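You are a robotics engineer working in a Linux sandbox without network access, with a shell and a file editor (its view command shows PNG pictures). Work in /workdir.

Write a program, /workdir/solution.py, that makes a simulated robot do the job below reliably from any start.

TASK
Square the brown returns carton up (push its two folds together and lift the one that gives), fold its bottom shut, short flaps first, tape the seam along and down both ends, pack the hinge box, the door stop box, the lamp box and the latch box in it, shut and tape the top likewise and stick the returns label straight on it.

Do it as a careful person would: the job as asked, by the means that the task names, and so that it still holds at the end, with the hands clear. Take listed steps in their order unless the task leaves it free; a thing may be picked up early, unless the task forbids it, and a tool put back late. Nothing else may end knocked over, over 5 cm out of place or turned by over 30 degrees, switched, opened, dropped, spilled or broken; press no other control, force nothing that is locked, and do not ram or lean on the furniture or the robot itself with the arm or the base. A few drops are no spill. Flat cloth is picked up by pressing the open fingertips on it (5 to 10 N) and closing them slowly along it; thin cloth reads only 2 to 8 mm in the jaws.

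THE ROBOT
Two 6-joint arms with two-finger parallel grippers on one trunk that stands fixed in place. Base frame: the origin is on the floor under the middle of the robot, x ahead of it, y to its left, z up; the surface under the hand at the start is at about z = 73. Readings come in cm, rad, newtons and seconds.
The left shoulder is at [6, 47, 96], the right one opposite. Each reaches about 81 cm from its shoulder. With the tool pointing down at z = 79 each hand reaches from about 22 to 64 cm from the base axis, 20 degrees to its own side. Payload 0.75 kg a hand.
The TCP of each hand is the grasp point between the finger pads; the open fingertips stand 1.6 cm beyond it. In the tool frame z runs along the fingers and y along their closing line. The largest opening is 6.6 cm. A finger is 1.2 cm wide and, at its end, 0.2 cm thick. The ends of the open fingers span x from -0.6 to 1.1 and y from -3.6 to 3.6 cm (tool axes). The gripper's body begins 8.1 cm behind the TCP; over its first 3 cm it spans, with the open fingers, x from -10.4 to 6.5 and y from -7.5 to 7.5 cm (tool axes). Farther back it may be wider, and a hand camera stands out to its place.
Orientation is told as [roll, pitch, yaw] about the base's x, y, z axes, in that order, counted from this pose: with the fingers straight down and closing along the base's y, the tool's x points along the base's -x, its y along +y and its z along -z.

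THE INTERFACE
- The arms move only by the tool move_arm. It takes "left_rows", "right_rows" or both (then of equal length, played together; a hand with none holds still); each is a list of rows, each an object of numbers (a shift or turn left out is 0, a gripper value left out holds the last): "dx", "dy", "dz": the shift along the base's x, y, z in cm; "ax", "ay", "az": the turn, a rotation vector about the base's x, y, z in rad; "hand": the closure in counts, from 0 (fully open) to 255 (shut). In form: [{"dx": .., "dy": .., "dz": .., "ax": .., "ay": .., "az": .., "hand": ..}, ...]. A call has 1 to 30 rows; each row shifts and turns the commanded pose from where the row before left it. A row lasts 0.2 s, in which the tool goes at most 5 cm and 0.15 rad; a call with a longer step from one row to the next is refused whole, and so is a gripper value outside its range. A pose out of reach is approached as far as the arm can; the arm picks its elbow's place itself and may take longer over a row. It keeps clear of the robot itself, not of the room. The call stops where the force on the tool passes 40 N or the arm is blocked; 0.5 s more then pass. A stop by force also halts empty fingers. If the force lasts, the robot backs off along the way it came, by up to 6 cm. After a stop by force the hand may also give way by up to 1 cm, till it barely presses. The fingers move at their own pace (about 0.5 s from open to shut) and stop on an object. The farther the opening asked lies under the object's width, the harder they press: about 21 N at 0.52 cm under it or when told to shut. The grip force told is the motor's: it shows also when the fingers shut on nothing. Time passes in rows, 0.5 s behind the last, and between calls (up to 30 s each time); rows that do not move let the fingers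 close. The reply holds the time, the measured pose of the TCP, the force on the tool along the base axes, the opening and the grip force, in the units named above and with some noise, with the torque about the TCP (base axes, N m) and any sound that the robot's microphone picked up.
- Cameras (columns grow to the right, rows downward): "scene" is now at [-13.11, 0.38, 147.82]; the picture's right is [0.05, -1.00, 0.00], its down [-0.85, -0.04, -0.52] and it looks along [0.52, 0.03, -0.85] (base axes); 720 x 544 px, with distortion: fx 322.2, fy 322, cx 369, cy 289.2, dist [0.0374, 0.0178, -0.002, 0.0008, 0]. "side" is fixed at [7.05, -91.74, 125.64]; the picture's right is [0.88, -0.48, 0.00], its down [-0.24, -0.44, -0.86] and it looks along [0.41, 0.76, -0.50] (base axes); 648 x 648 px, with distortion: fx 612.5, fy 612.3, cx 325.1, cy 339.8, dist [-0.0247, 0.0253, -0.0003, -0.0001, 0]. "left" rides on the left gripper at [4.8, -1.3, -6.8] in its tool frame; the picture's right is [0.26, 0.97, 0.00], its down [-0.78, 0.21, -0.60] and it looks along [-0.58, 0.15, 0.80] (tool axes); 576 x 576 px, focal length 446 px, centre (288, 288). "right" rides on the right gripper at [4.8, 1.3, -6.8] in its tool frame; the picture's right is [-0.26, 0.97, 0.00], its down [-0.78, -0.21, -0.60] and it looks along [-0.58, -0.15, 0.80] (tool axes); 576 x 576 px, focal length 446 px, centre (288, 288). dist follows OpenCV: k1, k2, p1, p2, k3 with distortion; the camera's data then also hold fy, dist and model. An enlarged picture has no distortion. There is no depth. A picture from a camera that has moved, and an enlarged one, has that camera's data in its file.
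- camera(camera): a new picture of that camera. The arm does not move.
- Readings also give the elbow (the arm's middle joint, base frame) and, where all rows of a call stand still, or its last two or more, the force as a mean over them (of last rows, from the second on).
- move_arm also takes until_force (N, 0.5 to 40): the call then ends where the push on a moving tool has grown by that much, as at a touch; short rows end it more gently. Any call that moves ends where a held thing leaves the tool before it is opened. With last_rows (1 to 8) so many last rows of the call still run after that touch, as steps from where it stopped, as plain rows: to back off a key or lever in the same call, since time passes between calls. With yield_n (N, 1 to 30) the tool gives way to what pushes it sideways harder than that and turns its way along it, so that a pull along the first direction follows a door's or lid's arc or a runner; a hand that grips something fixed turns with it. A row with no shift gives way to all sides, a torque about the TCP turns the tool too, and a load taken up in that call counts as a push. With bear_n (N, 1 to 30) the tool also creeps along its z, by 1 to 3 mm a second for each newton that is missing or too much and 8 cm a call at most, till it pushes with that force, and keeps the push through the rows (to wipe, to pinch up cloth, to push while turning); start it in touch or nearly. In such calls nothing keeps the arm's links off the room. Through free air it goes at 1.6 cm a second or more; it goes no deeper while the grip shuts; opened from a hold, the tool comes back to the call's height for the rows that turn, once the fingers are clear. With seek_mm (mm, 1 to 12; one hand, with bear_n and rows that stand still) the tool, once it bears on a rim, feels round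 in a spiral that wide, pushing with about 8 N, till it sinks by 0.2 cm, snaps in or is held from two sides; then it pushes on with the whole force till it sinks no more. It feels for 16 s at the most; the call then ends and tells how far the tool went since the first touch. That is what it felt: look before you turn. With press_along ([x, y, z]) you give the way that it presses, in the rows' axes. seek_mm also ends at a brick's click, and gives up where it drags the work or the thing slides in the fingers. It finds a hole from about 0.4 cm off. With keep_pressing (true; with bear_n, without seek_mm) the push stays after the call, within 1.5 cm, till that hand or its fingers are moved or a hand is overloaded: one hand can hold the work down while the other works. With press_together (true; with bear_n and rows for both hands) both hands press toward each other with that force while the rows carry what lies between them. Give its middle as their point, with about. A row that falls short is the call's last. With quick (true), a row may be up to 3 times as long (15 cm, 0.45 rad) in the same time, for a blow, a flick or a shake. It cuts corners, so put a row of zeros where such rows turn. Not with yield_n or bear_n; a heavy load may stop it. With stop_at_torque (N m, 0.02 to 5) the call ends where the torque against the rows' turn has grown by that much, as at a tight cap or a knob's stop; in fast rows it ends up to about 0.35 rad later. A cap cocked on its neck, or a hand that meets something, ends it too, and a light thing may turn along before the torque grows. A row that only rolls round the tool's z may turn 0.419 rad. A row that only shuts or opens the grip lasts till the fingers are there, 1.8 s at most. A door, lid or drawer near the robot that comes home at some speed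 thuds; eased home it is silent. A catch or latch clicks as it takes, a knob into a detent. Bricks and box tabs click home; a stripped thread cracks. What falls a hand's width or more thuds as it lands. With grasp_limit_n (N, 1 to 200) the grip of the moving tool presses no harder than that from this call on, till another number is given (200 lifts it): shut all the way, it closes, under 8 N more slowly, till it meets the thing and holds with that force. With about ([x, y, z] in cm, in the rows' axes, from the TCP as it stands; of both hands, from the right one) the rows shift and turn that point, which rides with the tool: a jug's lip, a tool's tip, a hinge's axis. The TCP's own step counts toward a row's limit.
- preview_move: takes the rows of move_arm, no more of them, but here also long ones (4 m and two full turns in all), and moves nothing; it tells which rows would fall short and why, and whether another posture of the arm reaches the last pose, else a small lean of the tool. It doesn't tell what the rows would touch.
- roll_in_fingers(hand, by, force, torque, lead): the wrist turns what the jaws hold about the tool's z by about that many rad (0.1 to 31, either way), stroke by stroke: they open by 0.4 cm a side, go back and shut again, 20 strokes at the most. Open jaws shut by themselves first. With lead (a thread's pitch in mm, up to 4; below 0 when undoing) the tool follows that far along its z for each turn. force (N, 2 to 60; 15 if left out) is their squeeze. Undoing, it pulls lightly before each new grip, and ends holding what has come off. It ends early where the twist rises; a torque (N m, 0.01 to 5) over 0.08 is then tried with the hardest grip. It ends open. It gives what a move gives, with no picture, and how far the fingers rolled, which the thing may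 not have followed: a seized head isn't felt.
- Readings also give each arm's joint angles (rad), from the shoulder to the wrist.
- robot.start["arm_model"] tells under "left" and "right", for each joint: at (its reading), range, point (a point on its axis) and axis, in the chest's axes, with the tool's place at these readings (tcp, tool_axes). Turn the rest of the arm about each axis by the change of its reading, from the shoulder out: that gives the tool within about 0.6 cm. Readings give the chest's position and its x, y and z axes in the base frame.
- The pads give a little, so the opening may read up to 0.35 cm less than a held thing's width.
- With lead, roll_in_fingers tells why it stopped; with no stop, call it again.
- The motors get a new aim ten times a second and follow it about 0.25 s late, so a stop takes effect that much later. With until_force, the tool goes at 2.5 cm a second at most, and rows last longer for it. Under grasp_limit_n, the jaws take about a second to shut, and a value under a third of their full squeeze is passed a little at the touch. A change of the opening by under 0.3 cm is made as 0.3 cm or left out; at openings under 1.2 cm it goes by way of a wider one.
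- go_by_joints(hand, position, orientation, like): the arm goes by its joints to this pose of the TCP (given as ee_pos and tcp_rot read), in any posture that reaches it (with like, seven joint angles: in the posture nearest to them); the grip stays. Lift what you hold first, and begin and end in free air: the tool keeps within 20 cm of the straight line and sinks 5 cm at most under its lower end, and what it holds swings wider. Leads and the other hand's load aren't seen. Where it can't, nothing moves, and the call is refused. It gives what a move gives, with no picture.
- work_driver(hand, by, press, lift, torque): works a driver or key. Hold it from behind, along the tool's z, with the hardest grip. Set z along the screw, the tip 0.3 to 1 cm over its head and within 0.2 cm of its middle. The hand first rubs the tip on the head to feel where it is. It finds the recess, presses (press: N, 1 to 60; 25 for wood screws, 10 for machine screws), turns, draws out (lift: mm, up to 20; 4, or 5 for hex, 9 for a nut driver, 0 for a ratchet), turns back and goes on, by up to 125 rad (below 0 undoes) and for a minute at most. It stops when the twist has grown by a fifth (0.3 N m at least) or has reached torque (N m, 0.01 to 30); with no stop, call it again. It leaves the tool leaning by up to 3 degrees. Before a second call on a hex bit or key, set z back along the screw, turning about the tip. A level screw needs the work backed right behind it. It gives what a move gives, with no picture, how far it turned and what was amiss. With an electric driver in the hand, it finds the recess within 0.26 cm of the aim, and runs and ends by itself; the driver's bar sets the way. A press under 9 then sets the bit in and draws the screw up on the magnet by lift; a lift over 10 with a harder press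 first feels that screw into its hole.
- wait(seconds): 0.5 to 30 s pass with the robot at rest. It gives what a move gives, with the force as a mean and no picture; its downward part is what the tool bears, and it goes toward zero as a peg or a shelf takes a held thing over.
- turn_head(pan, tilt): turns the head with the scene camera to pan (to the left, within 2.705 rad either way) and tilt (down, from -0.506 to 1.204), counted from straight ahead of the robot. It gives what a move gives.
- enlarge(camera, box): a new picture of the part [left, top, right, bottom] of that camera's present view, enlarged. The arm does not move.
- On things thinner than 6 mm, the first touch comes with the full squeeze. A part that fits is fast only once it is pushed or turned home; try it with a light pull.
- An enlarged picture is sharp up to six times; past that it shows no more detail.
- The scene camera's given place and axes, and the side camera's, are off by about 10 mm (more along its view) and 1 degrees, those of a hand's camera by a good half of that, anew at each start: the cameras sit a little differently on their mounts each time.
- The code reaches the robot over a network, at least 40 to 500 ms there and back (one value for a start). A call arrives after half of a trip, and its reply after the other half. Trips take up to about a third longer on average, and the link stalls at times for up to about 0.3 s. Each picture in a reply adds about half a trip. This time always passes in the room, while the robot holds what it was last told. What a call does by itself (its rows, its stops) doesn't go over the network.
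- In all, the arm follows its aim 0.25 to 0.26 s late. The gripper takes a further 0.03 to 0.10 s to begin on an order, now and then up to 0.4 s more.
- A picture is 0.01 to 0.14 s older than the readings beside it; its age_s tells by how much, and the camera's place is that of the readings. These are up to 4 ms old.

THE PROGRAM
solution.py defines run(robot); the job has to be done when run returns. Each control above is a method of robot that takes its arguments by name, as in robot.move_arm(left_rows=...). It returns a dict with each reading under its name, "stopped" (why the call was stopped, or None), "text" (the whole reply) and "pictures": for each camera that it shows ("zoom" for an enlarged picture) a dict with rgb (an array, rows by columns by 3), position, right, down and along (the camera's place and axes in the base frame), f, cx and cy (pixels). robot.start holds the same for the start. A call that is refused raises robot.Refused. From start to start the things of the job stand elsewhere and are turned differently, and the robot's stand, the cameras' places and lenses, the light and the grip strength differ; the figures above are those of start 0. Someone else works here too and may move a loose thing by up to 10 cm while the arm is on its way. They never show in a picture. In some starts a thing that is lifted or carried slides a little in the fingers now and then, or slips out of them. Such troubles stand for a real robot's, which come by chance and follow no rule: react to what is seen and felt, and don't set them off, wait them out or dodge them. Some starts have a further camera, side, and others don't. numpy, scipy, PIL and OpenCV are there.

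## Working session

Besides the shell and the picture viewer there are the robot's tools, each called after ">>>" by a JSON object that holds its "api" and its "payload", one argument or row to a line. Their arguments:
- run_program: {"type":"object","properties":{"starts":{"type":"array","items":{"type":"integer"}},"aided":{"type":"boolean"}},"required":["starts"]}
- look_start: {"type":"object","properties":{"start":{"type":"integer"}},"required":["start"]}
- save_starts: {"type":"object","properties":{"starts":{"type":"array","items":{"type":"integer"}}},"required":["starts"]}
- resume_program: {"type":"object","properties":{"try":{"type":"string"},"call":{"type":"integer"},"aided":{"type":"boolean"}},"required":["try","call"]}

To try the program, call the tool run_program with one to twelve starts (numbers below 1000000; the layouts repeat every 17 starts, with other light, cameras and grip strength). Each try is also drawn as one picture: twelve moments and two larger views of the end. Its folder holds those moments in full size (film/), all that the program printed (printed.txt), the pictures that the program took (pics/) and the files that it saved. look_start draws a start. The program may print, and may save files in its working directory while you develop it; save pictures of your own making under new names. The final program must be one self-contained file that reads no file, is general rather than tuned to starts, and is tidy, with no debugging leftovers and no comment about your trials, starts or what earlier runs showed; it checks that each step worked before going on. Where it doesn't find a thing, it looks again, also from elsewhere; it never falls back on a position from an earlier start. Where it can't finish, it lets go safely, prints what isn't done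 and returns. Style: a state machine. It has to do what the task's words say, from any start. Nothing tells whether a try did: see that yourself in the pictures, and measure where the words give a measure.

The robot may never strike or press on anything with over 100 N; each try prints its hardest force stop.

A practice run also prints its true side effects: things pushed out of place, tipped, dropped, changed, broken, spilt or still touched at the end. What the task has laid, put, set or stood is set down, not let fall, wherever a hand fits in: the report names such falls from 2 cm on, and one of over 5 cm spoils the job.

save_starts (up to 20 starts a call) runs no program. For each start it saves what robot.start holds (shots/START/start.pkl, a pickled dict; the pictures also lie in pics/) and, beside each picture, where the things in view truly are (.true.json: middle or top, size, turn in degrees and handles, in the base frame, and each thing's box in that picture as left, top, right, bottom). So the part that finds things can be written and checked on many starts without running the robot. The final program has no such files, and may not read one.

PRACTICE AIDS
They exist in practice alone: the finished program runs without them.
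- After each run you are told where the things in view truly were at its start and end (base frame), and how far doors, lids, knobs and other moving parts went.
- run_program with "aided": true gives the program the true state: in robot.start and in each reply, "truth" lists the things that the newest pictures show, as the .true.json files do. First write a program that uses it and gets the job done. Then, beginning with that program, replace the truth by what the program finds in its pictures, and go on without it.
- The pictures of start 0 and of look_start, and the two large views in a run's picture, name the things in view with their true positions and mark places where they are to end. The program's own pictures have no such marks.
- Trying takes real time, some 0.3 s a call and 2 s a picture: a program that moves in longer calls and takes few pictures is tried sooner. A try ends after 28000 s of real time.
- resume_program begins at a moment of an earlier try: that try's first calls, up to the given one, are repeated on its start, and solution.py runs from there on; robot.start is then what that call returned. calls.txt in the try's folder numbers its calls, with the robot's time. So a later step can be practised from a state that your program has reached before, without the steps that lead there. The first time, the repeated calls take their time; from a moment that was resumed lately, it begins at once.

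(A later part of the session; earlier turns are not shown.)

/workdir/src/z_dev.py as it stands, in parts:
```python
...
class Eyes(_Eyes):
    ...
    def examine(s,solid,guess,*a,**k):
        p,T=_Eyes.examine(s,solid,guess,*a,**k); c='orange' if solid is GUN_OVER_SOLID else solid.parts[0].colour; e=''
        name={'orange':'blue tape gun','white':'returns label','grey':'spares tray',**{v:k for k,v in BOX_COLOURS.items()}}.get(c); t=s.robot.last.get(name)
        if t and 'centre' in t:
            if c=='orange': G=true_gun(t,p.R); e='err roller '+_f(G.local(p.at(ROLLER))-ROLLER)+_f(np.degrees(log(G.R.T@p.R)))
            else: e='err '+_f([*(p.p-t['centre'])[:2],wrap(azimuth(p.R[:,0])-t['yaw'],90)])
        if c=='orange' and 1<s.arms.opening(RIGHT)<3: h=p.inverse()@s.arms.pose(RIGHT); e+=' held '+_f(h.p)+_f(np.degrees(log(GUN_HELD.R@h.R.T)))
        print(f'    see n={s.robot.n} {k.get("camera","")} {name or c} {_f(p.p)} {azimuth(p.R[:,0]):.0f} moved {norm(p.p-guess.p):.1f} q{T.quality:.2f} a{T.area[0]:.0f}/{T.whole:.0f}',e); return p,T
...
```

```bash
cd /workdir; for s in 8 9 16 6 2 4; do echo "#### $s"; sed -n '/== drag_flat/,$p' runs/114_start$s/log.txt | grep -v "^    see.*held\|^  File\|^    [a-z^~_]* *[(=^~]\|^   n=\|^    raise\|^    if\|^    return\|^           " | cut -c1-130 | sed 's/blue tape gun//; s/err roller//' | awk '{k=substr($0,1,9); if(k==p&&k~/see/){c++; if(c<2)print} else {c=0; print}; p=k}' | head -60; done
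```

```text
#### 8
== drag_flat n=73 t=62.5
== fetch_gun n=73 t=62.5
    see n=74 scene  (34.4 -47.2 75.9) 20 moved 0.0 q0.80 a127/152  (-0.0 -0.2 -0.0)(0.0 0.0 0.4)
    see n=78 scene  (34.4 -47.3 75.9) 20 moved 0.0 q0.75 a107/152  (-0.0 -0.2 -0.0)(0.0 0.0 0.5)
== return_gun n=88 t=109.2
== see_gun_back n=97 t=132.6
    see n=98 scene  (34.4 -47.6 75.9) 20 moved 0.4 q0.77 a130/153  (-0.0 -0.3 -0.0)(0.0 0.0 0.1)
== fetch_gun n=98 t=132.6
    see n=99 scene  (34.4 -47.6 75.9) 20 moved 0.0 q0.77 a130/153  (-0.0 -0.3 -0.0)(0.0 0.0 0.1)
    see n=103 scene  (34.4 -47.6 75.9) 20 moved 0.0 q0.75 a109/153  (0.0 -0.3 -0.0)(0.0 -0.0 0.1)
DROP 0.94 [ 45.3 -39.5  97. ] [ 0.9  0.5 -0.1] [0.1 0.2 1. ]
   ! 116 176.3 ['heard: thud']
== see_gun_back n=121 t=181.2
    see n=125 scene  (46.0 -56.8 75.9) 69 moved 0.0 q0.59 a121/152  (-0.3 -0.2 0.0)(-0.0 -0.0 0.4)
== fetch_gun n=125 t=181.2
    see n=126 scene  (46.0 -56.8 75.9) 69 moved 0.0 q0.59 a121/152  (-0.2 -0.2 -0.0)(0.0 0.0 0.5)
    see n=130 scene  (45.9 -56.8 75.9) 69 moved 0.0 q0.45 a95/152  (-0.2 -0.2 -0.0)(0.0 0.0 0.3)
== return_gun n=136 t=197.0
== see_gun_back n=144 t=211.8
    see n=145 scene  (34.5 -47.5 75.9) 21 moved 0.3 q0.78 a130/152  (-0.0 -0.3 -0.0)(0.0 0.0 0.1)
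BACK True
== fetch_gun n=145 t=211.8
    see n=146 scene  (34.5 -47.5 75.9) 21 moved 0.0 q0.78 a130/152  (-0.0 -0.3 0.0)(0.0 -0.0 0.1)
    see n=150 scene  (34.5 -47.6 75.9) 21 moved 0.0 q0.75 a109/152  (-0.0 -0.3 0.0)(-0.0 -0.0 0.2)
DROP 0.66 [ 45.  -31.5 102.6] [ 0.3  0.9 -0.3] [-0.5  0.5  0.8]
== see_gun_back n=167 t=260.2
    see n=171 scene  (44.9 -52.8 75.9) 68 moved 0.2 q0.25 a118/154  (-1.1 3.2 6.3)(-89.7 -5.0 -4.1)
    see n=172 scene  (46.1 -51.7 75.9) -120 moved 1.4 q-0.30 a102/152  (-43.4 -4.2 7.3)(-37.3 117.8 -123.3)
TROUBLE the tape gun is nowhere to be seen
    see n=219   (29.1 -49.5 98.5) 20 moved 6.1 q-0.91 a60/149  (-14.9 20.4 5.1)(-75.1 -33.2 -50.1)
== see_gun_back n=226 t=312.0
    see n=227 scene  (34.3 -44.8 75.9) 12 moved 2.5 q-0.12 a133/154  (-12.1 8.0 -10.5)(68.3 60.6 -31.8)
    see n=231 scene  (45.0 -52.8 75.9) 69 moved 0.1 q0.24 a118/154  (-1.0 3.2 6.3)(-89.7 -4.9 -4.0)
TROUBLE the tape gun is nowhere to be seen
== see_gun_back n=270 t=341.1
    see n=271 scene  (34.5 -45.1 75.9) 14 moved 2.1 q-0.15 a134/154  (-11.8 8.1 -10.6)(68.9 59.8 -30.9)
    see n=275 scene  (45.0 -52.7 75.9) 69 moved 0.1 q0.24 a118/154  (-1.0 3.2 6.3)(-89.7 -4.9 -4.0)
TROUBLE the tape gun is nowhere to be seen
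== see_gun_back n=322 t=376.5
    see n=323 scene  (34.3 -44.9 75.9) 13 moved 2.4 q-0.14 a133/154  (-12.0 8.1 -10.5)(68.5 60.4 -31.5)
    see n=327 scene  (44.9 -52.7 75.9) 68 moved 0.0 q0.24 a118/154  (-1.1 3.2 6.3)(-89.7 -5.2 -4.3)
TROUBLE the tape gun is nowhere to be seen
== see_gun_back n=366 t=407.4
    see n=367 scene  (34.3 -44.8 75.9) 13 moved 2.4 q-0.13 a132/153  (-12.0 8.1 -10.5)(68.5 60.4 -31.6)
    see n=371 scene  (44.9 -52.7 75.9) 68 moved 0.1 q0.24 a118/154  (-1.0 3.2 6.2)(-89.7 -5.0 -4.1)
TROUBLE the tape gun is nowhere to be seen
== see_gun_back n=426 t=449.6
    see n=427 scene  (34.3 -44.9 75.9) 13 moved 2.4 q-0.13 a131/153  (-12.0 8.1 -10.4)(68.5 60.3 -31.5)
    see n=431 scene  (44.8 -52.7 75.9) 68 moved 0.0 q0.25 a118/154  (-1.1 3.2 6.4)(-89.6 -5.4 -4.5)
TROUBLE the tape gun is nowhere to be seen
== see_gun_back n=484 t=491.1
    see n=485 scene  (34.4 -44.7 75.9) 13 moved 2.6 q-0.13 a131/154  (-11.8 8.1 -10.5)(68.5 60.4 -31.6)
    see n=489 scene  (44.8 -52.7 75.9) 68 moved 0.2 q0.24 a119/154  (-1.1 3.2 6.4)(-89.6 -5.4 -4.5)
TROUBLE the tape gun is nowhere to be seen
== see_gun_back n=534 t=526.8
    see n=535 scene  (34.1 -44.5 75.9) 12 moved 2.7 q-0.14 a131/154  (-12.2 8.0 -10.4)(67.9 61.2 -32.5)
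    see n=539 scene  (44.9 -52.7 75.9) 68 moved 0.5 q0.25 a118/155  (-1.0 3.2 6.3)(-89.7 -5.1 -4.2)
TROUBLE the tape gun is nowhere to be seen
== see_gun_back n=588 t=562.5
    see n=589 scene  (34.3 -44.9 75.9) 13 moved 2.3 q-0.12 a132/154  (-12.0 8.1 -10.4)(68.6 60.3 -31.4)
#### 9
== drag_flat n=73 t=73.5
== fetch_gun n=73 t=73.5
    see n=74 scene  (33.5 -54.9 75.9) 13 moved 0.0 q0.74 a134/151  (0.1 -0.2 -0.0)(0.0 0.0 0.7)
    see n=78 scene  (33.5 -54.9 75.9) 13 moved 0.0 q0.70 a114/151  (0.1 -0.2 -0.0)(0.0 0.0 0.8)
== return_gun n=88 t=126.8
   ! 95 146.9 ["right hand out of reach, approached as far as the arm can: row 3 (row 3: the arm would meet the robot's body; shor
TROUBLE a move ended early: out of reach
== see_gun_back n=100 t=156.9
    see n=101 scene  (33.5 -55.5 75.9) 13 moved 0.6 q0.75 a135/151  (0.1 -0.2 -0.0)(0.0 0.0 0.6)
== fetch_gun n=101 t=156.9
    see n=102 scene  (33.5 -55.4 75.9) 13 moved 0.0 q0.75 a134/151  (0.1 -0.3 -0.0)(0.0 0.0 0.6)
    see n=106 scene  (33.5 -55.5 75.9) 13 moved 0.0 q0.73 a114/151  (0.2 -0.2 0.0)(-0.0 -0.0 0.7)
DROP 0.66 [ 45.8 -39.  102.4] [ 0.4  0.9 -0.3] [-0.4  0.5  0.8]
   ! 118 199.9 ['heard: thud']
== see_gun_back n=122 t=204.7
    see n=126 scene  (34.3 -50.1 75.9) 15 moved 0.2 q0.20 a80/152  (-2.2 13.6 1.3)(-174.1 -25.9 -5.8)
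    see n=127 scene  (38.5 -46.7 75.9) 37 moved 0.0 q0.23 a47/156  (5.3 4.0 1.6)(177.0 -8.6 7.4)
TROUBLE the tape gun is nowhere to be seen
    see n=184   (21.8 -57.6 100.7) 11 moved 12.8 q-0.83 a21/151  (-15.9 13.7 -23.4)(173.7 32.8 14.3)
   ! 189 274.6 ["right hand out of reach, approached as far as the arm can: row 3 (row 3: the arm would meet the robot's body; sho
TROUBLE2 a move ended early: out of reach
== see_gun_back n=189 t=274.6
    see n=190 scene  (33.4 -49.7 75.9) 4 moved 5.2 q0.23 a77/151  (-2.8 15.5 1.4)(-173.5 -30.2 -6.0)
    see n=194 scene  (33.0 -48.3 75.9) 22 moved 0.1 q0.49 a139/168  (-0.3 7.3 1.0)(176.9 3.8 7.1)
== fetch_gun n=194 t=274.6
    see n=195 scene  (33.0 -48.3 75.9) 22 moved 0.0 q0.49 a139/168  (-0.3 7.3 1.0)(176.9 3.8 7.1)
== rescue_gun n=195 t=274.6
   ! 206 318.8 ['heard: thud']
   ! 207 320.4 ['heard: thud, thud']
== see_gun_back n=209 t=323.5
    see n=210 scene  (41.2 -31.7 75.9) 14 moved 24.4 q-0.01 a0/148 
    see n=229 scene  (40.8 -79.2 75.9) 136 moved 3.2 q0.01 a139/146 
TROUBLE the tape gun is nowhere to be seen
== see_gun_back n=233 t=344.3
    see n=234 scene  (42.1 -33.6 75.9) 6 moved 23.0 q0.12 a6/148 
    see n=253 scene  (40.6 -79.2 75.9) 136 moved 3.4 q0.02 a138/146 
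TROUBLE the tape gun is nowhere to be seen
== see_gun_back n=255 t=367.2
    see n=256 scene  (40.7 -31.5 75.9) 10 moved 24.4 q-0.00 a0/149 
TROUBLE the tape gun is nowhere to be seen
== see_gun_back n=275 t=389.8
    see n=276 scene  (40.4 -33.1 75.9) -10 moved 22.8 q-0.60 a7/139 
TROUBLE the tape gun is nowhere to be seen
== see_gun_back n=295 t=412.1
    see n=296 scene  (40.4 -30.8 75.9) 13 moved 25.1 q0.00 a0/149 
TROUBLE the tape gun is nowhere to be seen
== see_gun_back n=315 t=434.5
    see n=316 scene  (37.3 -32.5 75.9) 6 moved 22.7 q-0.78 a11/149 
TROUBLE the tape gun is nowhere to be seen
== see_gun_back n=335 t=456.0
    see n=336 scene  (38.3 -28.5 75.9) 5 moved 26.9 q-0.20 a1/146 
    see n=340 scene  (42.2 -30.8 75.9) -1 moved 0.5 q0.01 a6/139 
TROUBLE the tape gun is nowhere to be seen
== see_gun_back n=374 t=492.1
    see n=375 scene  (42.0 -33.8 75.9) 6 moved 22.7 q0.14 a6/147 
    see n=387 scene  (42.2 -30.8 75.9) -1 moved 0.3 q0.10 a5/142 
TROUBLE the tape gun is nowhere to be seen
== see_gun_back n=404 t=521.8
    see n=405 scene  (38.9 -30.5 75.9) -4 moved 25.0 q-0.04 a0/144 
    see n=417 scene  (42.6 -29.3 75.9) -5 moved 0.5 q-0.01 a6/140 
#### 16
== drag_flat n=73 t=62.0
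== fetch_gun n=73 t=62.0
    see n=74 scene  (39.9 -49.3 75.9) 7 moved 0.0 q0.81 a112/152  (0.1 -0.1 -0.0)(0.0 0.0 0.6)
    see n=78 scene  (39.9 -49.3 75.9) 7 moved 0.0 q0.77 a96/152  (0.1 -0.1 0.0)(-0.0 -0.0 0.5)
== return_gun n=88 t=108.7
== see_gun_back n=99 t=130.6
    see n=100 scene  (40.8 -51.4 75.9) 12 moved 1.3 q0.81 a116/153  (0.1 -0.2 0.0)(-0.0 -0.0 0.2)
== fetch_gun n=100 t=130.6
    see n=101 scene  (40.8 -51.4 75.9) 12 moved 0.0 q0.82 a116/153  (0.1 -0.3 -0.0)(0.0 0.0 0.2)
    see n=105 scene  (40.8 -51.4 75.9) 12 moved 0.0 q0.79 a101/153  (0.1 -0.3 -0.0)(0.0 0.0 0.2)
DROP 0.83 [ 51.9 -37.4 102.2] [0.7 0.7 0.1] [-0.3  0.2  0.9]
   ! 117 171.9 ['heard: thud']
== see_gun_back n=122 t=176.5
    see n=126 scene  (45.1 -49.2 75.9) 24 moved 0.0 q0.75 a118/157  (0.0 -0.5 -0.3)(0.7 0.7 -0.1)
== fetch_gun n=126 t=176.5
    see n=127 scene  (45.1 -49.2 75.9) 24 moved 0.0 q0.75 a118/157  (0.1 -0.5 -0.3)(0.7 0.7 -0.1)
    see n=131 scene  (45.1 -49.2 75.9) 24 moved 0.0 q0.73 a103/157  (0.0 -0.4 -0.3)(0.7 0.7 -0.1)
== return_gun n=136 t=192.1
== see_gun_back n=144 t=207.4
    see n=145 scene  (40.3 -50.6 75.9) 12 moved 0.4 q0.82 a117/152  (0.1 -0.2 -0.0)(0.0 0.0 0.3)
BACK True
== fetch_gun n=145 t=207.4
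    see n=146 scene  (40.3 -50.6 75.9) 12 moved 0.0 q0.81 a117/152  (0.1 -0.2 0.0)(-0.0 -0.0 0.4)
    see n=150 scene  (40.3 -50.7 75.9) 12 moved 0.0 q0.78 a99/152  (0.1 -0.2 -0.0)(0.0 0.0 0.4)
DROP 0.88 [ 52.2 -39.6 101.2] [0.8 0.6 0.1] [-0.2  0.2  1. ]
   ! 162 247.8 ['heard: thud']
== see_gun_back n=166 t=252.5
    see n=170 scene  (70.7 -57.7 75.9) 95 moved 0.0 q0.71 a100/143 
== fetch_gun n=170 t=252.5
    see n=171 scene  (70.7 -57.7 75.9) 95 moved 0.0 q0.71 a100/143 
== rescue_gun n=171 t=252.5
TROUBLE there is no room to bring the tape gun back
== see_gun_back n=172 t=252.5
    see n=173 scene  (70.7 -57.7 75.9) 95 moved 0.0 q0.71 a100/143 
== fetch_gun n=173 t=252.5
    see n=174 scene  (70.7 -57.7 75.9) 95 moved 0.0 q0.71 a100/143 
== rescue_gun n=174 t=252.5
TROUBLE there is no room to bring the tape gun back
== see_gun_back n=175 t=252.5
    see n=176 scene  (70.7 -57.7 75.9) 95 moved 0.0 q0.71 a100/143 
== fetch_gun n=176 t=252.5
    see n=177 scene  (70.7 -57.7 75.9) 95 moved 0.0 q0.71 a100/143 
== rescue_gun n=177 t=252.5
TROUBLE there is no room to bring the tape gun back
== see_gun_back n=178 t=252.5
    see n=179 scene  (70.7 -57.7 75.9) 95 moved 0.0 q0.71 a100/143 
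== fetch_gun n=179 t=252.5
    see n=180 scene  (70.7 -57.7 75.9) 95 moved 0.0 q0.71 a100/143 
== rescue_gun n=180 t=252.5
TROUBLE there is no room to bring the tape gun back
== see_gun_back n=181 t=252.5
    see n=182 scene  (70.7 -57.7 75.9) 95 moved 0.0 q0.71 a100/143 
== fetch_gun n=182 t=252.5
    see n=183 scene  (70.7 -57.7 75.9) 95 moved 0.0 q0.71 a100/143 
FAILED Traceback (most recent call last):
Exception: no rescue

#### 6
== drag_flat n=72 t=81.8
== fetch_gun n=72 t=81.8
    see n=73 scene  (40.6 -51.3 75.9) 4 moved 0.0 q0.67 a105/151  (0.1 0.3 -0.0)(0.0 0.0 0.6)
    see n=77 scene  (40.6 -51.3 75.9) 4 moved 0.0 q0.61 a90/150  (0.1 0.3 0.0)(-0.0 -0.0 0.6)
== return_gun n=91 t=147.1
== see_gun_back n=100 t=170.7
    see n=101 scene  (41.0 -52.7 75.9) 11 moved 0.4 q0.67 a108/152  (-0.0 0.1 -0.0)(0.0 0.0 0.2)
== fetch_gun n=101 t=170.7
    see n=102 scene  (41.0 -52.7 75.9) 11 moved 0.0 q0.67 a108/152  (-0.0 0.1 -0.0)(0.0 0.0 0.2)
    see n=106 scene  (41.0 -52.7 75.9) 11 moved 0.0 q0.60 a89/152  (-0.0 0.1 0.0)(-0.0 -0.0 0.2)
DROP 0.94 [ 52.  -46.1  99.5] [0.9 0.3 0.3] [-0.3  0.   1. ]
   ! 119 220.0 ['heard: thud, thud']
== see_gun_back n=124 t=225.7
    see n=128 scene  (41.3 -47.8 75.9) 12 moved 0.1 q0.50 a94/153  (0.1 -0.2 -1.7)(4.9 3.4 -0.7)
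== fetch_gun n=128 t=225.7
    see n=129 scene  (41.3 -47.8 75.9) 12 moved 0.0 q0.50 a94/154  (0.1 -0.2 -1.7)(4.9 3.4 -0.6)
    see n=133 scene  (41.3 -47.8 75.9) 12 moved 0.0 q0.42 a76/153  (0.1 -0.2 -1.7)(4.9 3.4 -0.7)
== return_gun n=138 t=247.5
== see_gun_back n=146 t=264.6
    see n=147 scene  (41.0 -52.4 75.9) 9 moved 0.2 q0.69 a106/148  (0.0 0.2 -0.0)(0.0 0.0 0.6)
BACK True
== fetch_gun n=147 t=264.6
    see n=148 scene  (41.0 -52.4 75.9) 9 moved 0.0 q0.71 a105/148  (0.0 0.2 0.0)(-0.0 -0.0 0.5)
    see n=152 scene  (41.0 -52.4 75.9) 9 moved 0.0 q0.65 a86/148  (0.0 0.2 0.0)(-0.0 -0.0 0.6)
DROP 0.66 [ 50.1 -34.5 105.5] [0.3 0.9 0.1] [-0.7  0.2  0.7]
   ! 164 311.4 ['heard: thud']
== see_gun_back n=167 t=315.6
    see n=171 scene  (43.0 -50.3 75.9) 19 moved 0.1 q0.64 a104/153  (0.0 -0.3 -0.5)(1.7 1.0 -0.7)
== fetch_gun n=171 t=315.6
    see n=172 scene  (43.0 -50.3 75.9) 19 moved 0.0 q0.64 a104/153  (0.0 -0.4 -0.5)(1.7 1.0 -0.8)
    see n=176 scene  (43.0 -50.3 75.9) 19 moved 0.0 q0.59 a87/153  (0.0 -0.3 -0.5)(1.8 1.0 -0.7)
== return_gun n=181 t=336.2
== see_gun_back n=189 t=354.1
    see n=190 scene  (40.8 -52.4 75.9) 8 moved 0.2 q0.71 a106/149  (0.1 0.3 0.0)(-0.0 -0.0 0.7)
BACK True
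== fetch_gun n=190 t=354.1
    see n=191 scene  (40.8 -52.4 75.9) 8 moved 0.0 q0.71 a106/149  (0.1 0.2 0.0)(-0.0 -0.0 0.7)
    see n=195 scene  (40.8 -52.4 75.9) 8 moved 0.0 q0.65 a90/149  (0.1 0.2 0.0)(-0.0 -0.0 0.7)
   ! 200 371.2 ['stopped in row 4 (right hand): the held thing left the tool; the commanded pose is now the measured one']
TROUBLE a move ended early: stopped in row 4 (right hand): the held thing left the tool; the commanded pose is now the measured on
== fetch_gun n=203 t=375.7
    see n=207 scene  (38.3 -56.2 75.9) 15 moved 0.0 q0.66 a116/154  (-0.0 0.1 0.0)(-0.0 -0.0 0.4)
    see n=211 scene  (38.3 -56.3 75.9) 15 moved 0.0 q0.61 a99/154  (0.0 0.1 -0.0)(0.0 0.0 0.5)
DROP 0.72 [ 50.8 -36.5 104.4] [0.5 0.9 0.2] [-0.6  0.2  0.8]
== see_gun_back n=226 t=429.6
    see n=230 scene  (43.7 -67.5 75.9) 20 moved 0.0 q0.71 a117/153  (0.1 0.1 0.0)(-0.0 -0.0 0.4)
== fetch_gun n=230 t=429.6
    see n=231 scene  (43.7 -67.5 75.9) 20 moved 0.0 q0.71 a117/153  (0.1 0.1 -0.0)(0.0 0.0 0.4)
    see n=235 scene  (43.7 -67.6 75.9) 20 moved 0.0 q0.69 a106/153  (0.1 0.1 0.0)(-0.0 -0.0 0.5)
== return_gun n=240 t=450.0
== see_gun_back n=248 t=467.5
    see n=249 scene  (41.0 -52.4 75.9) 11 moved 0.2 q0.67 a110/153  (-0.0 0.2 -0.0)(0.0 0.0 0.4)
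BACK True
FAILED Traceback (most recent call last):
Exception: end

#### 2
== drag_flat n=73 t=67.9
== fetch_gun n=73 t=67.9
    see n=74 scene  (34.8 -55.6 75.9) 8 moved 0.0 q0.56 a126/153  (0.2 -0.1 -0.0)(0.0 0.0 0.3)
    see n=78 scene  (34.8 -55.6 75.9) 8 moved 0.0 q0.49 a106/153  (0.2 -0.1 0.0)(-0.0 -0.0 0.4)
== return_gun n=88 t=118.5
== see_gun_back n=97 t=142.5
    see n=98 scene  (34.5 -55.6 75.9) 8 moved 0.3 q0.58 a128/153  (0.2 -0.0 0.0)(0.0 -0.0 0.3)
== fetch_gun n=98 t=142.5
    see n=99 scene  (34.5 -55.5 75.9) 8 moved 0.0 q0.58 a129/153  (0.2 -0.1 -0.0)(0.0 0.0 0.3)
    see n=103 scene  (34.5 -55.6 75.9) 8 moved 0.0 q0.51 a107/153  (0.2 -0.0 0.0)(-0.0 -0.0 0.4)
DROP 0.68 [ 46.4 -41.  102.6] [ 0.5  0.9 -0.1] [-0.5  0.3  0.8]
   ! 117 187.2 ['heard: thud']
== see_gun_back n=122 t=191.8
    see n=126 scene  (34.3 -45.3 75.9) -159 moved 0.2 q-0.25 a100/150  (-45.2 -2.1 -2.1)(-6.2 175.5 -4.1)
    see n=127 scene  (33.0 -45.8 75.9) -160 moved 0.1 q-0.20 a86/147  (-46.6 -2.1 -2.4)(-6.5 176.3 5.3)
TROUBLE the tape gun is nowhere to be seen
    see n=194   (26.7 -56.9 95.9) 8 moved 8.0 q-0.92 a57/150  (-11.5 21.8 -18.0)(-172.4 -24.9 -7.0)
== see_gun_back n=201 t=266.1
    see n=202 scene  (33.3 -46.5 75.9) 2 moved 9.2 q0.21 a80/150  (-3.2 15.8 -0.0)(172.0 35.2 5.1)
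    see n=206 scene  (33.0 -45.7 75.9) 22 moved 0.1 q0.55 a139/169  (-0.1 7.0 0.7)(-175.1 -3.6 -4.1)
== fetch_gun n=206 t=266.1
    see n=207 scene  (33.0 -45.7 75.9) 22 moved 0.0 q0.55 a139/169  (-0.2 7.1 0.7)(-175.1 -3.9 -4.1)
== rescue_gun n=207 t=266.1
== see_gun_back n=220 t=311.9
    see n=221 scene  (35.6 -55.1 75.9) 28 moved 1.0 q0.67 a133/156  (0.1 -0.1 0.0)(0.0 -0.0 0.3)
== fetch_gun n=221 t=311.9
    see n=222 scene  (35.6 -55.1 75.9) 28 moved 0.0 q0.66 a134/155  (0.2 -0.1 -0.0)(0.0 0.0 0.3)
    see n=226 scene  (35.7 -55.1 75.9) 29 moved 0.0 q0.60 a112/156  (0.2 -0.1 -0.0)(0.0 0.0 0.5)
== return_gun n=231 t=326.1
== see_gun_back n=241 t=342.7
    see n=242 scene  (35.0 -55.6 75.9) 5 moved 0.2 q0.58 a125/152  (0.1 -0.0 -0.0)(0.0 0.0 0.2)
BACK True
== fetch_gun n=242 t=342.7
    see n=243 scene  (35.0 -55.6 75.9) 5 moved 0.0 q0.59 a127/152  (0.1 -0.1 0.0)(-0.0 -0.0 0.2)
    see n=247 scene  (35.0 -55.6 75.9) 5 moved 0.0 q0.50 a104/152  (0.1 -0.1 -0.0)(0.0 0.0 0.2)
DROP 0.92 [ 46.4 -49.1  98.8] [0.9 0.4 0.1] [-0.2  0.1  1. ]
   ! 261 390.4 ['heard: thud']
== see_gun_back n=265 t=395.4
    see n=269 scene  (42.0 -57.9 75.9) 38 moved 0.0 q0.61 a116/154  (0.1 -0.1 -0.0)(0.0 0.0 0.6)
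== fetch_gun n=269 t=395.4
    see n=270 scene  (42.1 -57.8 75.9) 38 moved 0.0 q0.61 a116/154  (0.1 -0.1 0.0)(-0.0 -0.0 0.6)
    see n=274 scene  (42.1 -57.9 75.9) 38 moved 0.0 q0.47 a102/154  (0.1 -0.1 0.0)(-0.0 -0.0 0.7)
== return_gun n=280 t=412.6
== see_gun_back n=290 t=429.1
    see n=291 scene  (35.4 -56.5 75.9) 11 moved 1.2 q0.60 a127/152  (0.1 -0.1 -0.0)(0.0 0.0 0.2)
    see n=295 scene  (35.4 -56.5 75.9) 11 moved 0.0 q0.60 a127/152  (0.1 -0.1 0.0)(-0.0 -0.0 0.2)
BACK True
== fetch_gun n=295 t=429.1
    see n=296 scene  (35.4 -56.5 75.9) 11 moved 0.0 q0.60 a128/152  (0.1 -0.1 0.0)(-0.0 -0.0 0.2)
    see n=300 scene  (35.4 -56.6 75.9) 11 moved 0.0 q0.55 a108/152  (0.1 -0.1 -0.0)(0.0 0.0 0.3)
DROP 0.71 [ 46.7 -41.6 102.5] [ 0.5  0.8 -0. ] [-0.5  0.3  0.8]
   ! 313 477.4 ['heard: thud']
== see_gun_back n=317 t=482.0
    see n=321 scene  (54.0 -70.0 75.9) 95 moved 0.0 q0.66 a113/139  (-0.1 -0.1 0.0)(-0.0 -0.0 1.0)
== fetch_gun n=321 t=482.0
    see n=322 scene  (54.0 -70.0 75.9) 95 moved 0.0 q0.65 a113/139  (-0.1 -0.1 0.0)(-0.0 -0.0 0.9)
    see n=326 scene  (54.0 -70.0 75.9) 96 moved 0.0 q0.55 a106/139  (-0.1 -0.1 0.0)(-0.0 -0.0 1.0)
== return_gun n=331 t=498.7
== see_gun_back n=340 t=516.7
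    see n=341 scene  (35.4 -56.2 75.9) 12 moved 0.9 q0.59 a128/153  (0.1 -0.1 0.0)(-0.0 -0.0 0.0)
#### 4
== drag_flat n=72 t=75.0
== fetch_gun n=72 t=75.0
    see n=73 scene  (35.3 -62.3 75.9) 0 moved 0.0 q0.65 a118/150  (-0.0 -0.0 -0.0)(0.0 0.0 0.3)
    see n=77 scene  (35.3 -62.3 75.9) 0 moved 0.0 q0.60 a101/150  (-0.0 0.0 0.0)(-0.0 -0.0 0.3)
== return_gun n=87 t=127.8
== see_gun_back n=96 t=151.5
    see n=97 scene  (35.4 -62.5 75.9) 0 moved 0.2 q0.66 a117/150  (-0.1 -0.0 -0.0)(0.0 0.0 0.2)
== fetch_gun n=97 t=151.5
    see n=98 scene  (35.4 -62.5 75.9) 0 moved 0.0 q0.65 a116/150  (-0.1 -0.0 0.0)(-0.0 -0.0 0.2)
    see n=102 scene  (35.4 -62.5 75.9) 0 moved 0.0 q0.61 a100/150  (-0.1 -0.0 -0.0)(-0.0 0.0 0.3)
DROP 0.7 [ 50.  -46.1 101.9] [ 0.6  0.7 -0.3] [-0.3  0.5  0.8]
   ! 114 195.9 ['heard: thud']
== see_gun_back n=119 t=200.7
    see n=123 scene  (28.3 -74.5 75.9) -144 moved 1.3 q-0.16 a72/151  (-44.8 2.8 -12.9)(-25.3 113.7 113.9)
    see n=124 scene  (28.2 -74.5 75.9) -143 moved 0.4 q-0.16 a72/151  (-45.1 2.8 -12.6)(-24.6 114.2 114.4)
TROUBLE the tape gun is nowhere to be seen
    see n=176   (23.0 -62.5 100.5) -5 moved 13.2 q-0.70 a11/141  (-10.7 25.4 12.2)(-75.7 -46.7 -54.2)
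   ! 179 268.9 ['stopped in row 10 (right hand): the force on the tool passed its limit at 48 N (the readings are from after the s
TROUBLE2 a move ended early: stopped in row 10 (right hand): the force on the tool passed its limit at 48 N (the readings are from
== see_gun_back n=179 t=268.9
    see n=191 scene  (34.2 -67.1 75.9) -93 moved 0.3 q0.08 a34/136  (-22.0 -17.2 9.6)(21.9 -89.0 -81.0)
    see n=195 scene  (34.2 -67.3 75.9) -97 moved 0.4 q0.09 a36/142  (-22.5 -17.6 8.4)(24.6 -89.0 -83.5)
TROUBLE the tape gun is nowhere to be seen
    see n=233   (28.0 -62.5 99.6) -1 moved 8.3 q-0.91 a47/142  (-17.5 25.9 16.6)(-58.3 -63.5 -6.8)
   ! 236 331.9 ['stopped in row 9 (right hand): the force on the tool passed its limit at 49 N (the readings are from after the st
TROUBLE2 a move ended early: stopped in row 9 (right hand): the force on the tool passed its limit at 49 N (the readings are from 
== see_gun_back n=236 t=331.9
    see n=248 scene  (32.4 -67.0 75.9) -104 moved 0.5 q-0.04 a58/139  (-24.1 -15.2 10.7)(19.7 -98.2 -77.2)
    see n=252 scene  (32.7 -67.0 75.9) -101 moved 0.7 q0.09 a45/141  (-23.7 -14.7 11.9)(17.2 -98.1 -75.1)
TROUBLE the tape gun is nowhere to be seen
    see n=305   (30.4 -62.6 99.4) -0 moved 6.0 q-0.92 a58/140  (-16.2 26.3 18.4)(-57.5 -62.8 -8.3)
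   ! 308 406.1 ['stopped in row 10 (right hand): the force on the tool passed its limit at 49 N (the readings are from after the s
TROUBLE2 a move ended early: stopped in row 10 (right hand): the force on the tool passed its limit at 49 N (the readings are from
== see_gun_back n=308 t=406.1
    see n=312 scene  (34.5 -67.0 75.9) -76 moved 2.4 q0.23 a21/129  (-19.0 -8.7 21.5)(-4.7 -95.0 -56.7)
    see n=321 scene  (32.7 -67.4 75.9) -98 moved 1.6 q-0.12 a49/141  (-23.3 -14.0 13.3)(13.9 -97.8 -72.4)
TROUBLE the tape gun is nowhere to be seen
    see n=379   (26.0 -62.4 99.7) -4 moved 10.3 q-0.86 a29/142  (-18.2 25.0 15.0)(-57.7 -63.2 -8.2)
   ! 382 484.6 ['stopped in row 10 (right hand): the force on the tool passed its limit at 48 N (the readings are from after the s
TROUBLE2 a move ended early: stopped in row 10 (right hand): the force on the tool passed its limit at 48 N (the readings are from
== see_gun_back n=382 t=484.6
    see n=394 scene  (30.5 -65.2 75.9) -151 moved 0.2 q-0.31 a66/149  (-23.1 -15.5 -9.6)(62.1 -91.2 -105.8)
    see n=398 scene  (30.7 -65.5 75.9) -156 moved 0.4 q-0.23 a58/151  (-22.7 -15.0 -10.9)(66.6 -89.9 -108.6
TROUBLE the tape gun is nowhere to be seen
    see n=452   (27.0 -62.6 99.5) -1 moved 9.3 q-0.90 a42/144  (-16.9 27.4 14.3)(-62.6 -61.1 -0.5)
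   ! 455 562.8 ['stopped in row 10 (right hand): the force on the tool passed its limit at 48 N (the readings are from after the s
TROUBLE2 a move ended early: stopped in row 10 (right hand): the force on the tool passed its limit at 48 N (the readings are from
== see_gun_back n=455 t=562.8
    see n=467 scene  (33.2 -67.6 75.9) -106 moved 0.9 q-0.13 a55/144  (-24.4 -12.9 13.6)(9.7 -98.9 -74.8)
    see n=471 scene  (34.1 -67.8 75.9) -100 moved 1.7 q0.10 a37/140  (-23.0 -11.4 16.6)(3.9 -98.0 -69.9)
TROUBLE the tape gun is nowhere to be seen
    see n=525   (30.5 -62.7 99.0) -0 moved 5.8 q-0.92 a60/143  (-5.5 -19.4 -14.0)(92.6 10.5 -49.7)
   ! 528 640.6 ['stopped in row 11 (right hand): the force on the tool passed its limit at 51 N (the readings are from after the s
TROUBLE2 a move ended early: stopped in row 11 (right hand): the force on the tool passed its limit at 51 N (the readings are from
== see_gun_back n=528 t=640.6
    see n=545 scene  (30.7 -10.7 75.9) -78 moved 17.2 q-0.82 a13/147  (5.6 25.9 -17.8)(3.5 -82.1 -75.4)
    see n=549 scene  (30.2 -7.7 75.9) -85 moved 14.2 q-0.87 a20/151  (5.1 27.2 -22.2)(8.8 -83.0 -81.3)
TROUBLE the tape gun is nowhere to be seen
    see n=567   (26.9 -62.5 99.6) -3 moved 9.5 q-0.89 a37/138  (-18.3 24.8 14.0)(-57.4 -63.5 -7.9)
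   ! 570 685.7 ['stopped in row 11 (right hand): the force on the tool passed its limit at 49 N (the readings are from after the s
```

```bash
cd /workdir && for s in 11 5 0 13 7 15; do echo "#### $s"; sed -n '/== drag_flat/,$p' runs/114_start$s/log.txt | grep -A1 "^DROP\|^TROUBLE\|^BACK\|^   !\|^== rescue\|^== see_gun\|^Exception\|Error" | grep -v "^--\|^== fetch\|^== see_gun" | cut -c1-135 | sed 's/blue tape gun//; s/err roller//; s/n=[0-9]* scene//' | awk '!seen[substr($0,1,22)]++' | head -24; done
```

```text
#### 11
    see   (32.3 -69.1 75.9) 11 moved 0.6 q0.73 a142/155  (-0.2 -0.1 0.0)(-0.0 -0.0 0.3)
DROP 0.97 [ 44.3 -63.1  96.3] [ 1.   0.3 -0.1] [0.1 0.1 1. ]
   ! 116 183.6 ['heard: thud']
    see   (28.5 -79.4 75.9) -113 moved 3.0 q-0.44 a79/145  (-49.6 -3.5 -2.9)(-8.2 175.0 -2.8)
TROUBLE the tape gun is nowhere to be seen
    see n=162   (33.0 -68.7 99.3) 12 moved 1.5 q-0.95 a77/129  (-6.6 24.5 -12.4)(-139.7 -81.4 -35.9)
TROUBLE2 the tape gun does not sit in the fingers as it should
    see   (29.3 -77.5 75.9) -112 moved 1.0 q-0.24 a59/144  (-47.8 -2.8 -2.8)(-6.1 175.1 -2.7)
    see n=222   (32.8 -68.8 97.9) 10 moved 0.4 q-0.95 a92/137  (-6.7 26.1 -15.6)(-145.2 -88.1 -21.8)
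    see   (29.8 -76.3 75.9) -111 moved 0.3 q-0.19 a61/141  (-46.5 -2.6 -2.7)(-5.8 175.1 -2.7)
    see n=284   (21.9 -70.6 99.3) 10 moved 11.2 q-0.87 a28/144  (-11.5 16.6 -18.6)(-146.6 -89.0 -20.2)
   ! 287 312.9 ['stopped in row 13 (right hand): the force on the tool passed its limit at 43 N (the readings are from after the stop);
TROUBLE2 a move ended early: stopped in row 13 (right hand): the force on the tool passed its limit at 43 N (the readings are from afte
    see   (30.6 -75.7 75.9) -113 moved 0.2 q-0.09 a19/144  (-45.4 -2.6 -1.5)(-7.6 177.0 -1.9)
    see n=343   (33.3 -69.0 100.2) 11 moved 1.7 q-0.95 a73/127  (-6.9 24.5 -12.7)(-138.2 -82.5 -39.5)
    see   (29.3 -78.1 75.9) -110 moved 0.6 q-0.20 a59/144  (-48.0 -2.1 -3.2)(-3.8 174.8 -1.1)
    see n=402   (32.9 -68.8 100.1) 10 moved 1.7 q-0.94 a73/128  (-6.9 24.3 -12.8)(-138.6 -83.3 -39.5)
    see   (29.4 -78.0 75.9) -111 moved 0.7 q-0.21 a58/144  (-47.9 -2.2 -3.2)(-4.6 174.8 -1.1)
    see n=461   (32.6 -68.7 99.7) 11 moved 1.8 q-0.95 a74/128  (-6.5 24.0 -12.8)(-139.2 -82.7 -37.0)
    see n=522   (33.0 -68.9 98.3) 12 moved 0.4 q-0.95 a91/141  (-5.6 25.7 -15.1)(-145.6 -85.6 -25.1)
    see   (29.4 -78.1 75.9) -110 moved 0.3 q-0.20 a59/145  (-48.0 -2.1 -3.2)(-3.9 174.8 -1.1)
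    see n=583   (23.6 -70.4 100.6) 10 moved 10.0 q-0.88 a27/131  (-10.8 16.6 -15.5)(-140.3 -84.4 -33.8)
   ! 586 528.8 ['stopped in row 13 (right hand): the force on the tool passed its limit at 40 N (the readings are from after the stop);
    see   (33.6 -77.2 75.9) -88 moved 0.4 q0.21 a7/132  (-45.7 10.7 0.1)(-32.3 -176.9 -0.1)
#### 5
    see   (38.8 -59.8 75.9) 2 moved 0.0 q0.71 a114/148  (0.1 -0.4 0.0)(-0.0 -0.0 0.4)
DROP 0.85 [ 51.2 -50.6 100.1] [0.9 0.5 0.1] [-0.2  0.2  1. ]
   ! 120 211.2 ['heard: thud']
    see   (48.5 -70.5 75.9) -16 moved 0.3 q0.24 a85/141  (-2.9 16.4 -0.0)(171.3 34.4 6.0)
TROUBLE the tape gun is nowhere to be seen
    see n=198   (33.6 -60.3 95.3) 2 moved 5.1 q-0.85 a45/151  (-12.0 -1.1 -20.7)(177.7 0.6 0.8)
    see   (43.2 -65.8 75.9) -0 moved 7.5 q-0.44 a119/148  (-4.0 7.1 0.4)(-175.1 -2.8 -4.1)
== rescue_gun n=212 t=306.1
TROUBLE there is no room to bring the tape gun back
    see   (46.9 -65.3 75.9) -1 moved 0.1 q0.48 a152/157  (-0.2 7.2 0.8)(-174.2 -3.2 -4.7)
== rescue_gun n=215 t=306.1
== rescue_gun n=218 t=306.1
    see   (47.0 -65.2 75.9) -2 moved 0.2 q0.50 a148/154  (-0.1 7.6 0.6)(-176.3 -4.4 -4.3)
== rescue_gun n=221 t=306.1
    see   (47.0 -65.0 75.9) -2 moved 0.2 q0.49 a148/153  (-0.1 7.4 0.6)(-176.3 -4.2 -4.3)
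Exception: no rescue

#### 0
    see   (35.0 -70.1 75.9) 18 moved 0.8 q0.73 a143/155  (0.1 -0.2 0.0)(-0.0 -0.0 0.4)
DROP 0.78 [ 48.  -54.4  98.9] [ 0.6  0.7 -0.3] [-0.1  0.4  0.9]
    see   (44.7 -77.1 75.9) 67 moved 0.0 q0.72 a121/148  (-0.2 -0.4 0.0)(-0.0 0.0 0.1)
    see   (35.0 -70.0 75.9) 18 moved 0.8 q0.72 a142/155  (0.1 -0.2 0.0)(-0.0 -0.0 0.2)
BACK True
DROP 0.75 [ 48.3 -53.2  99.5] [ 0.6  0.8 -0.3] [-0.2  0.5  0.9]
   ! 160 257.4 ['heard: thud']
TROUBLE the tape gun is nowhere to be seen
    see n=186   (35.1 -69.4 98.2) 17 moved 0.8 q-0.95 a96/141  (-22.8 21.3 31.6)(-55.3 -65.6 -88.3)
TROUBLE2 the tape gun does not sit in the fingers as it should
    see   (35.1 -90.1 75.9) 124 moved 2.8 q0.10 a52/125  (-11.0 3.6 1.4)(-89.4 8.4 -2.2)
    see n=228   (35.4 -69.5 98.1) 17 moved 0.5 q-0.95 a94/141  (-23.2 21.5 31.8)(-55.6 -66.0 -88.7)
    see   (19.6 -68.5 75.9) -71 moved 1.5 q0.20 a51/125  (-29.0 -1.8 10.7)(-40.4 112.1 -117.5)
    see n=280   (35.0 -69.5 98.0) 17 moved 0.6 q-0.95 a95/141  (-23.0 20.7 31.2)(-54.5 -64.1 -89.9)
    see   (35.1 -89.9 75.9) 124 moved 2.7 q0.10 a51/125  (-10.8 3.6 1.4)(-89.4 8.7 -2.0)
    see n=324   (35.2 -69.3 98.1) 17 moved 0.5 q-0.95 a94/140  (-22.9 21.0 31.5)(-54.8 -64.8 -89.4)
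    see   (49.0 -26.6 75.9) 86 moved 0.1 q0.24 a5/154  (25.4 27.7 -59.2)(76.9 46.5 -4.0)
    see n=366   (35.1 -69.5 98.2) 17 moved 0.8 q-0.95 a95/141  (-22.9 21.6 31.6)(-56.1 -65.2 -89.0)
    see   (34.9 -92.3 75.9) 139 moved 4.2 q0.25 a5/132  (-13.1 3.9 -6.1)(-87.7 20.2 9.7)
    see n=416   (35.2 -69.3 98.0) 17 moved 0.8 q-0.95 a96/141  (-22.8 21.5 31.7)(-56.2 -66.0 -88.4)
    see   (34.7 -90.8 75.9) 140 moved 2.1 q-0.20 a9/133  (-11.9 3.7 -6.0)(-87.5 21.2 10.7)
    see n=460   (35.0 -69.3 98.0) 17 moved 0.9 q-0.95 a95/141  (-22.7 21.6 31.6)(-56.0 -66.6 -87.9)
    see   (35.0 -90.3 75.9) 123 moved 2.9 q0.10 a51/125  (-11.1 3.6 1.4)(-89.5 8.1 -2.5)
    see n=505   (35.3 -69.5 98.1) 17 moved 0.7 q-0.95 a94/140  (-23.1 21.4 31.6)(-55.6 -65.7 -89.0)
#### 13
    see   (36.4 -57.5 75.9) 12 moved 0.5 q0.71 a121/152  (0.1 -0.1 -0.0)(0.0 0.0 0.3)
DROP 0.75 [ 47.9 -43.7 101.6] [ 0.6  0.8 -0. ] [-0.4  0.3  0.9]
   ! 118 193.9 ['heard: thud']
    see   (48.8 -59.5 75.9) 41 moved 0.1 q0.64 a99/153  (-0.2 -1.0 -0.9)(2.4 1.7 -1.6)
    see   (35.8 -56.9 75.9) 10 moved 0.4 q0.71 a121/152  (0.1 -0.1 0.0)(-0.0 -0.0 0.4)
BACK True
DROP 0.79 [ 48.2 -45.2 100.8] [0.7 0.7 0. ] [-0.3  0.3  0.9]
   ! 164 279.7 ['heard: thud']
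    see   (41.8 -54.6 75.9) 27 moved 0.1 q0.59 a114/156  (-0.3 -1.5 -1.7)(2.5 4.3 -3.7)
    see   (35.8 -57.2 75.9) 10 moved 0.4 q0.71 a122/152  (0.1 -0.1 0.0)(-0.0 -0.0 0.4)
DROP 0.83 [ 48.3 -46.4 100. ] [0.8 0.6 0. ] [-0.2  0.3  0.9]
   ! 209 363.0 ['heard: thud']
    see   (32.6 -54.6 75.9) -20 moved 0.0 q0.76 a123/143  (0.1 -0.0 0.0)(-0.0 -0.0 0.2)
FAILED Traceback (most recent call last):
Exception: end

#### 7
    see   (38.1 -61.3 75.9) -3 moved 0.5 q0.60 a104/147  (-0.1 0.0 -0.0)(0.0 0.0 0.4)
DROP 1.0 [ 49.7 -59.6  95.4] [ 1.  -0.  -0.2] [ 0.2 -0.   1. ]
   ! 117 237.7 ['heard: thud']
    see   (44.9 -81.7 75.9) 69 moved 0.0 q0.76 a119/145  (-0.2 -0.1 0.0)(-0.0 -0.0 -0.4)
    see   (38.3 -60.4 75.9) -4 moved 0.6 q0.61 a106/147  (-0.2 -0.1 -0.1)(-0.9 0.4 0.0)
BACK True
DROP 0.65 [ 51.5 -43.1 102.6] [ 0.6  0.8 -0.3] [-0.3  0.6  0.7]
    see   (42.1 -56.2 75.9) 38 moved 0.1 q0.22 a71/155  (-3.2 15.3 1.4)(171.8 34.4 9.4)
TROUBLE the tape gun is nowhere to be seen
    see n=221   (37.9 -60.8 97.9) -3 moved 0.5 q-0.94 a65/127  (-20.8 25.3 -14.7)(-143.4 -88.7 -27.8)
TROUBLE2 the tape gun does not sit in the fingers as it should
    see n=276   (37.2 -61.0 97.9) -3 moved 1.2 q-0.94 a63/130  (-21.1 25.0 -15.5)(-145.2 -88.9 -25.9)
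    see n=321   (37.2 -61.1 97.9) -3 moved 1.0 q-0.94 a62/129  (-21.3 25.2 -16.1)(-145.8 -89.9 -24.4)
    see   (42.2 -56.3 75.9) 38 moved 0.1 q0.22 a69/155  (-3.2 15.3 1.4)(171.9 33.9 9.4)
    see n=381   (37.0 -60.8 98.0) -3 moved 1.4 q-0.94 a62/131  (-21.1 24.6 -15.3)(-144.4 -88.5 -27.1)
    see   (42.1 -56.3 75.9) 38 moved 0.1 q0.23 a69/154  (-3.2 15.3 1.4)(171.9 33.9 9.4)
    see n=426   (37.3 -60.9 98.0) -3 moved 1.2 q-0.94 a61/129  (-20.9 25.0 -15.3)(-144.6 -88.5 -26.5)
    see n=472   (37.1 -61.1 98.0) -4 moved 1.3 q-0.94 a61/128  (-21.3 25.1 -16.1)(-145.5 -90.1 -24.6)
    see n=517   (37.8 -61.0 97.7) -4 moved 0.5 q-0.94 a66/129  (-21.2 25.5 -14.9)(-143.8 -89.8 -27.1)
    see   (45.6 -15.4 75.9) 178 moved 0.1 q-0.01 a7/133  (5.3 -36.4 -0.3)(-88.3 148.4 0.9)
    see n=569   (37.1 -60.9 98.0) -3 moved 1.3 q-0.94 a61/130  (-21.2 25.1 -16.0)(-145.2 -89.9 -24.6)
    see   (44.8 -15.2 75.9) -177 moved 0.8 q0.04 a5/136  (3.5 -36.5 -0.4)(-83.0 151.5 1.1)
    see n=613   (32.6 -60.7 98.7) -4 moved 5.8 q-0.91 a42/132  (-23.1 21.6 -18.6)(-146.8 -91.4 -20.4)
    see   (39.4 -55.2 75.9) 21 moved 5.8 q0.17 a80/157  (-4.9 17.3 1.1)(170.2 43.8 8.2)
#### 15
    see   (39.0 -63.6 75.9) 5 moved 0.3 q0.66 a114/153  (0.0 0.0 -0.0)(0.0 0.0 0.4)
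DROP 1.0 [ 50.  -61.   96.6] [1.  0.1 0.1] [-0.1 -0.   1. ]
   ! 115 222.8 ['heard: thud']
    see   (41.3 -64.5 75.9) -3 moved 0.0 q0.69 a110/147  (-0.0 0.2 0.0)(-0.0 -0.0 0.9)
BACK True
DROP 0.9 [ 51.2 -56.4  98.5] [0.9 0.4 0.1] [-0.2  0.1  1. ]
   ! 142 284.8 ['heard: thud']
    see   (50.6 -67.1 75.9) 47 moved 0.0 q0.71 a104/153  (-0.1 0.2 0.0)(-0.0 -0.0 1.0)
    see   (39.2 -63.9 75.9) 4 moved 0.3 q0.67 a113/152  (-0.0 0.0 -0.0)(0.0 0.0 0.3)
DROP 0.93 [ 50.8 -57.9  98.1] [1.  0.3 0.1] [-0.1  0.1  1. ]
   ! 187 380.9 ['heard: thud']
    see   (49.3 -68.9 75.9) 47 moved 0.0 q0.70 a109/154  (-0.0 0.1 0.0)(0.0 -0.0 0.8)
    see   (39.8 -63.9 75.9) 5 moved 0.6 q0.70 a111/150  (-0.0 0.2 0.0)(-0.0 -0.0 0.8)
FAILED Traceback (most recent call last):
Exception: end
```

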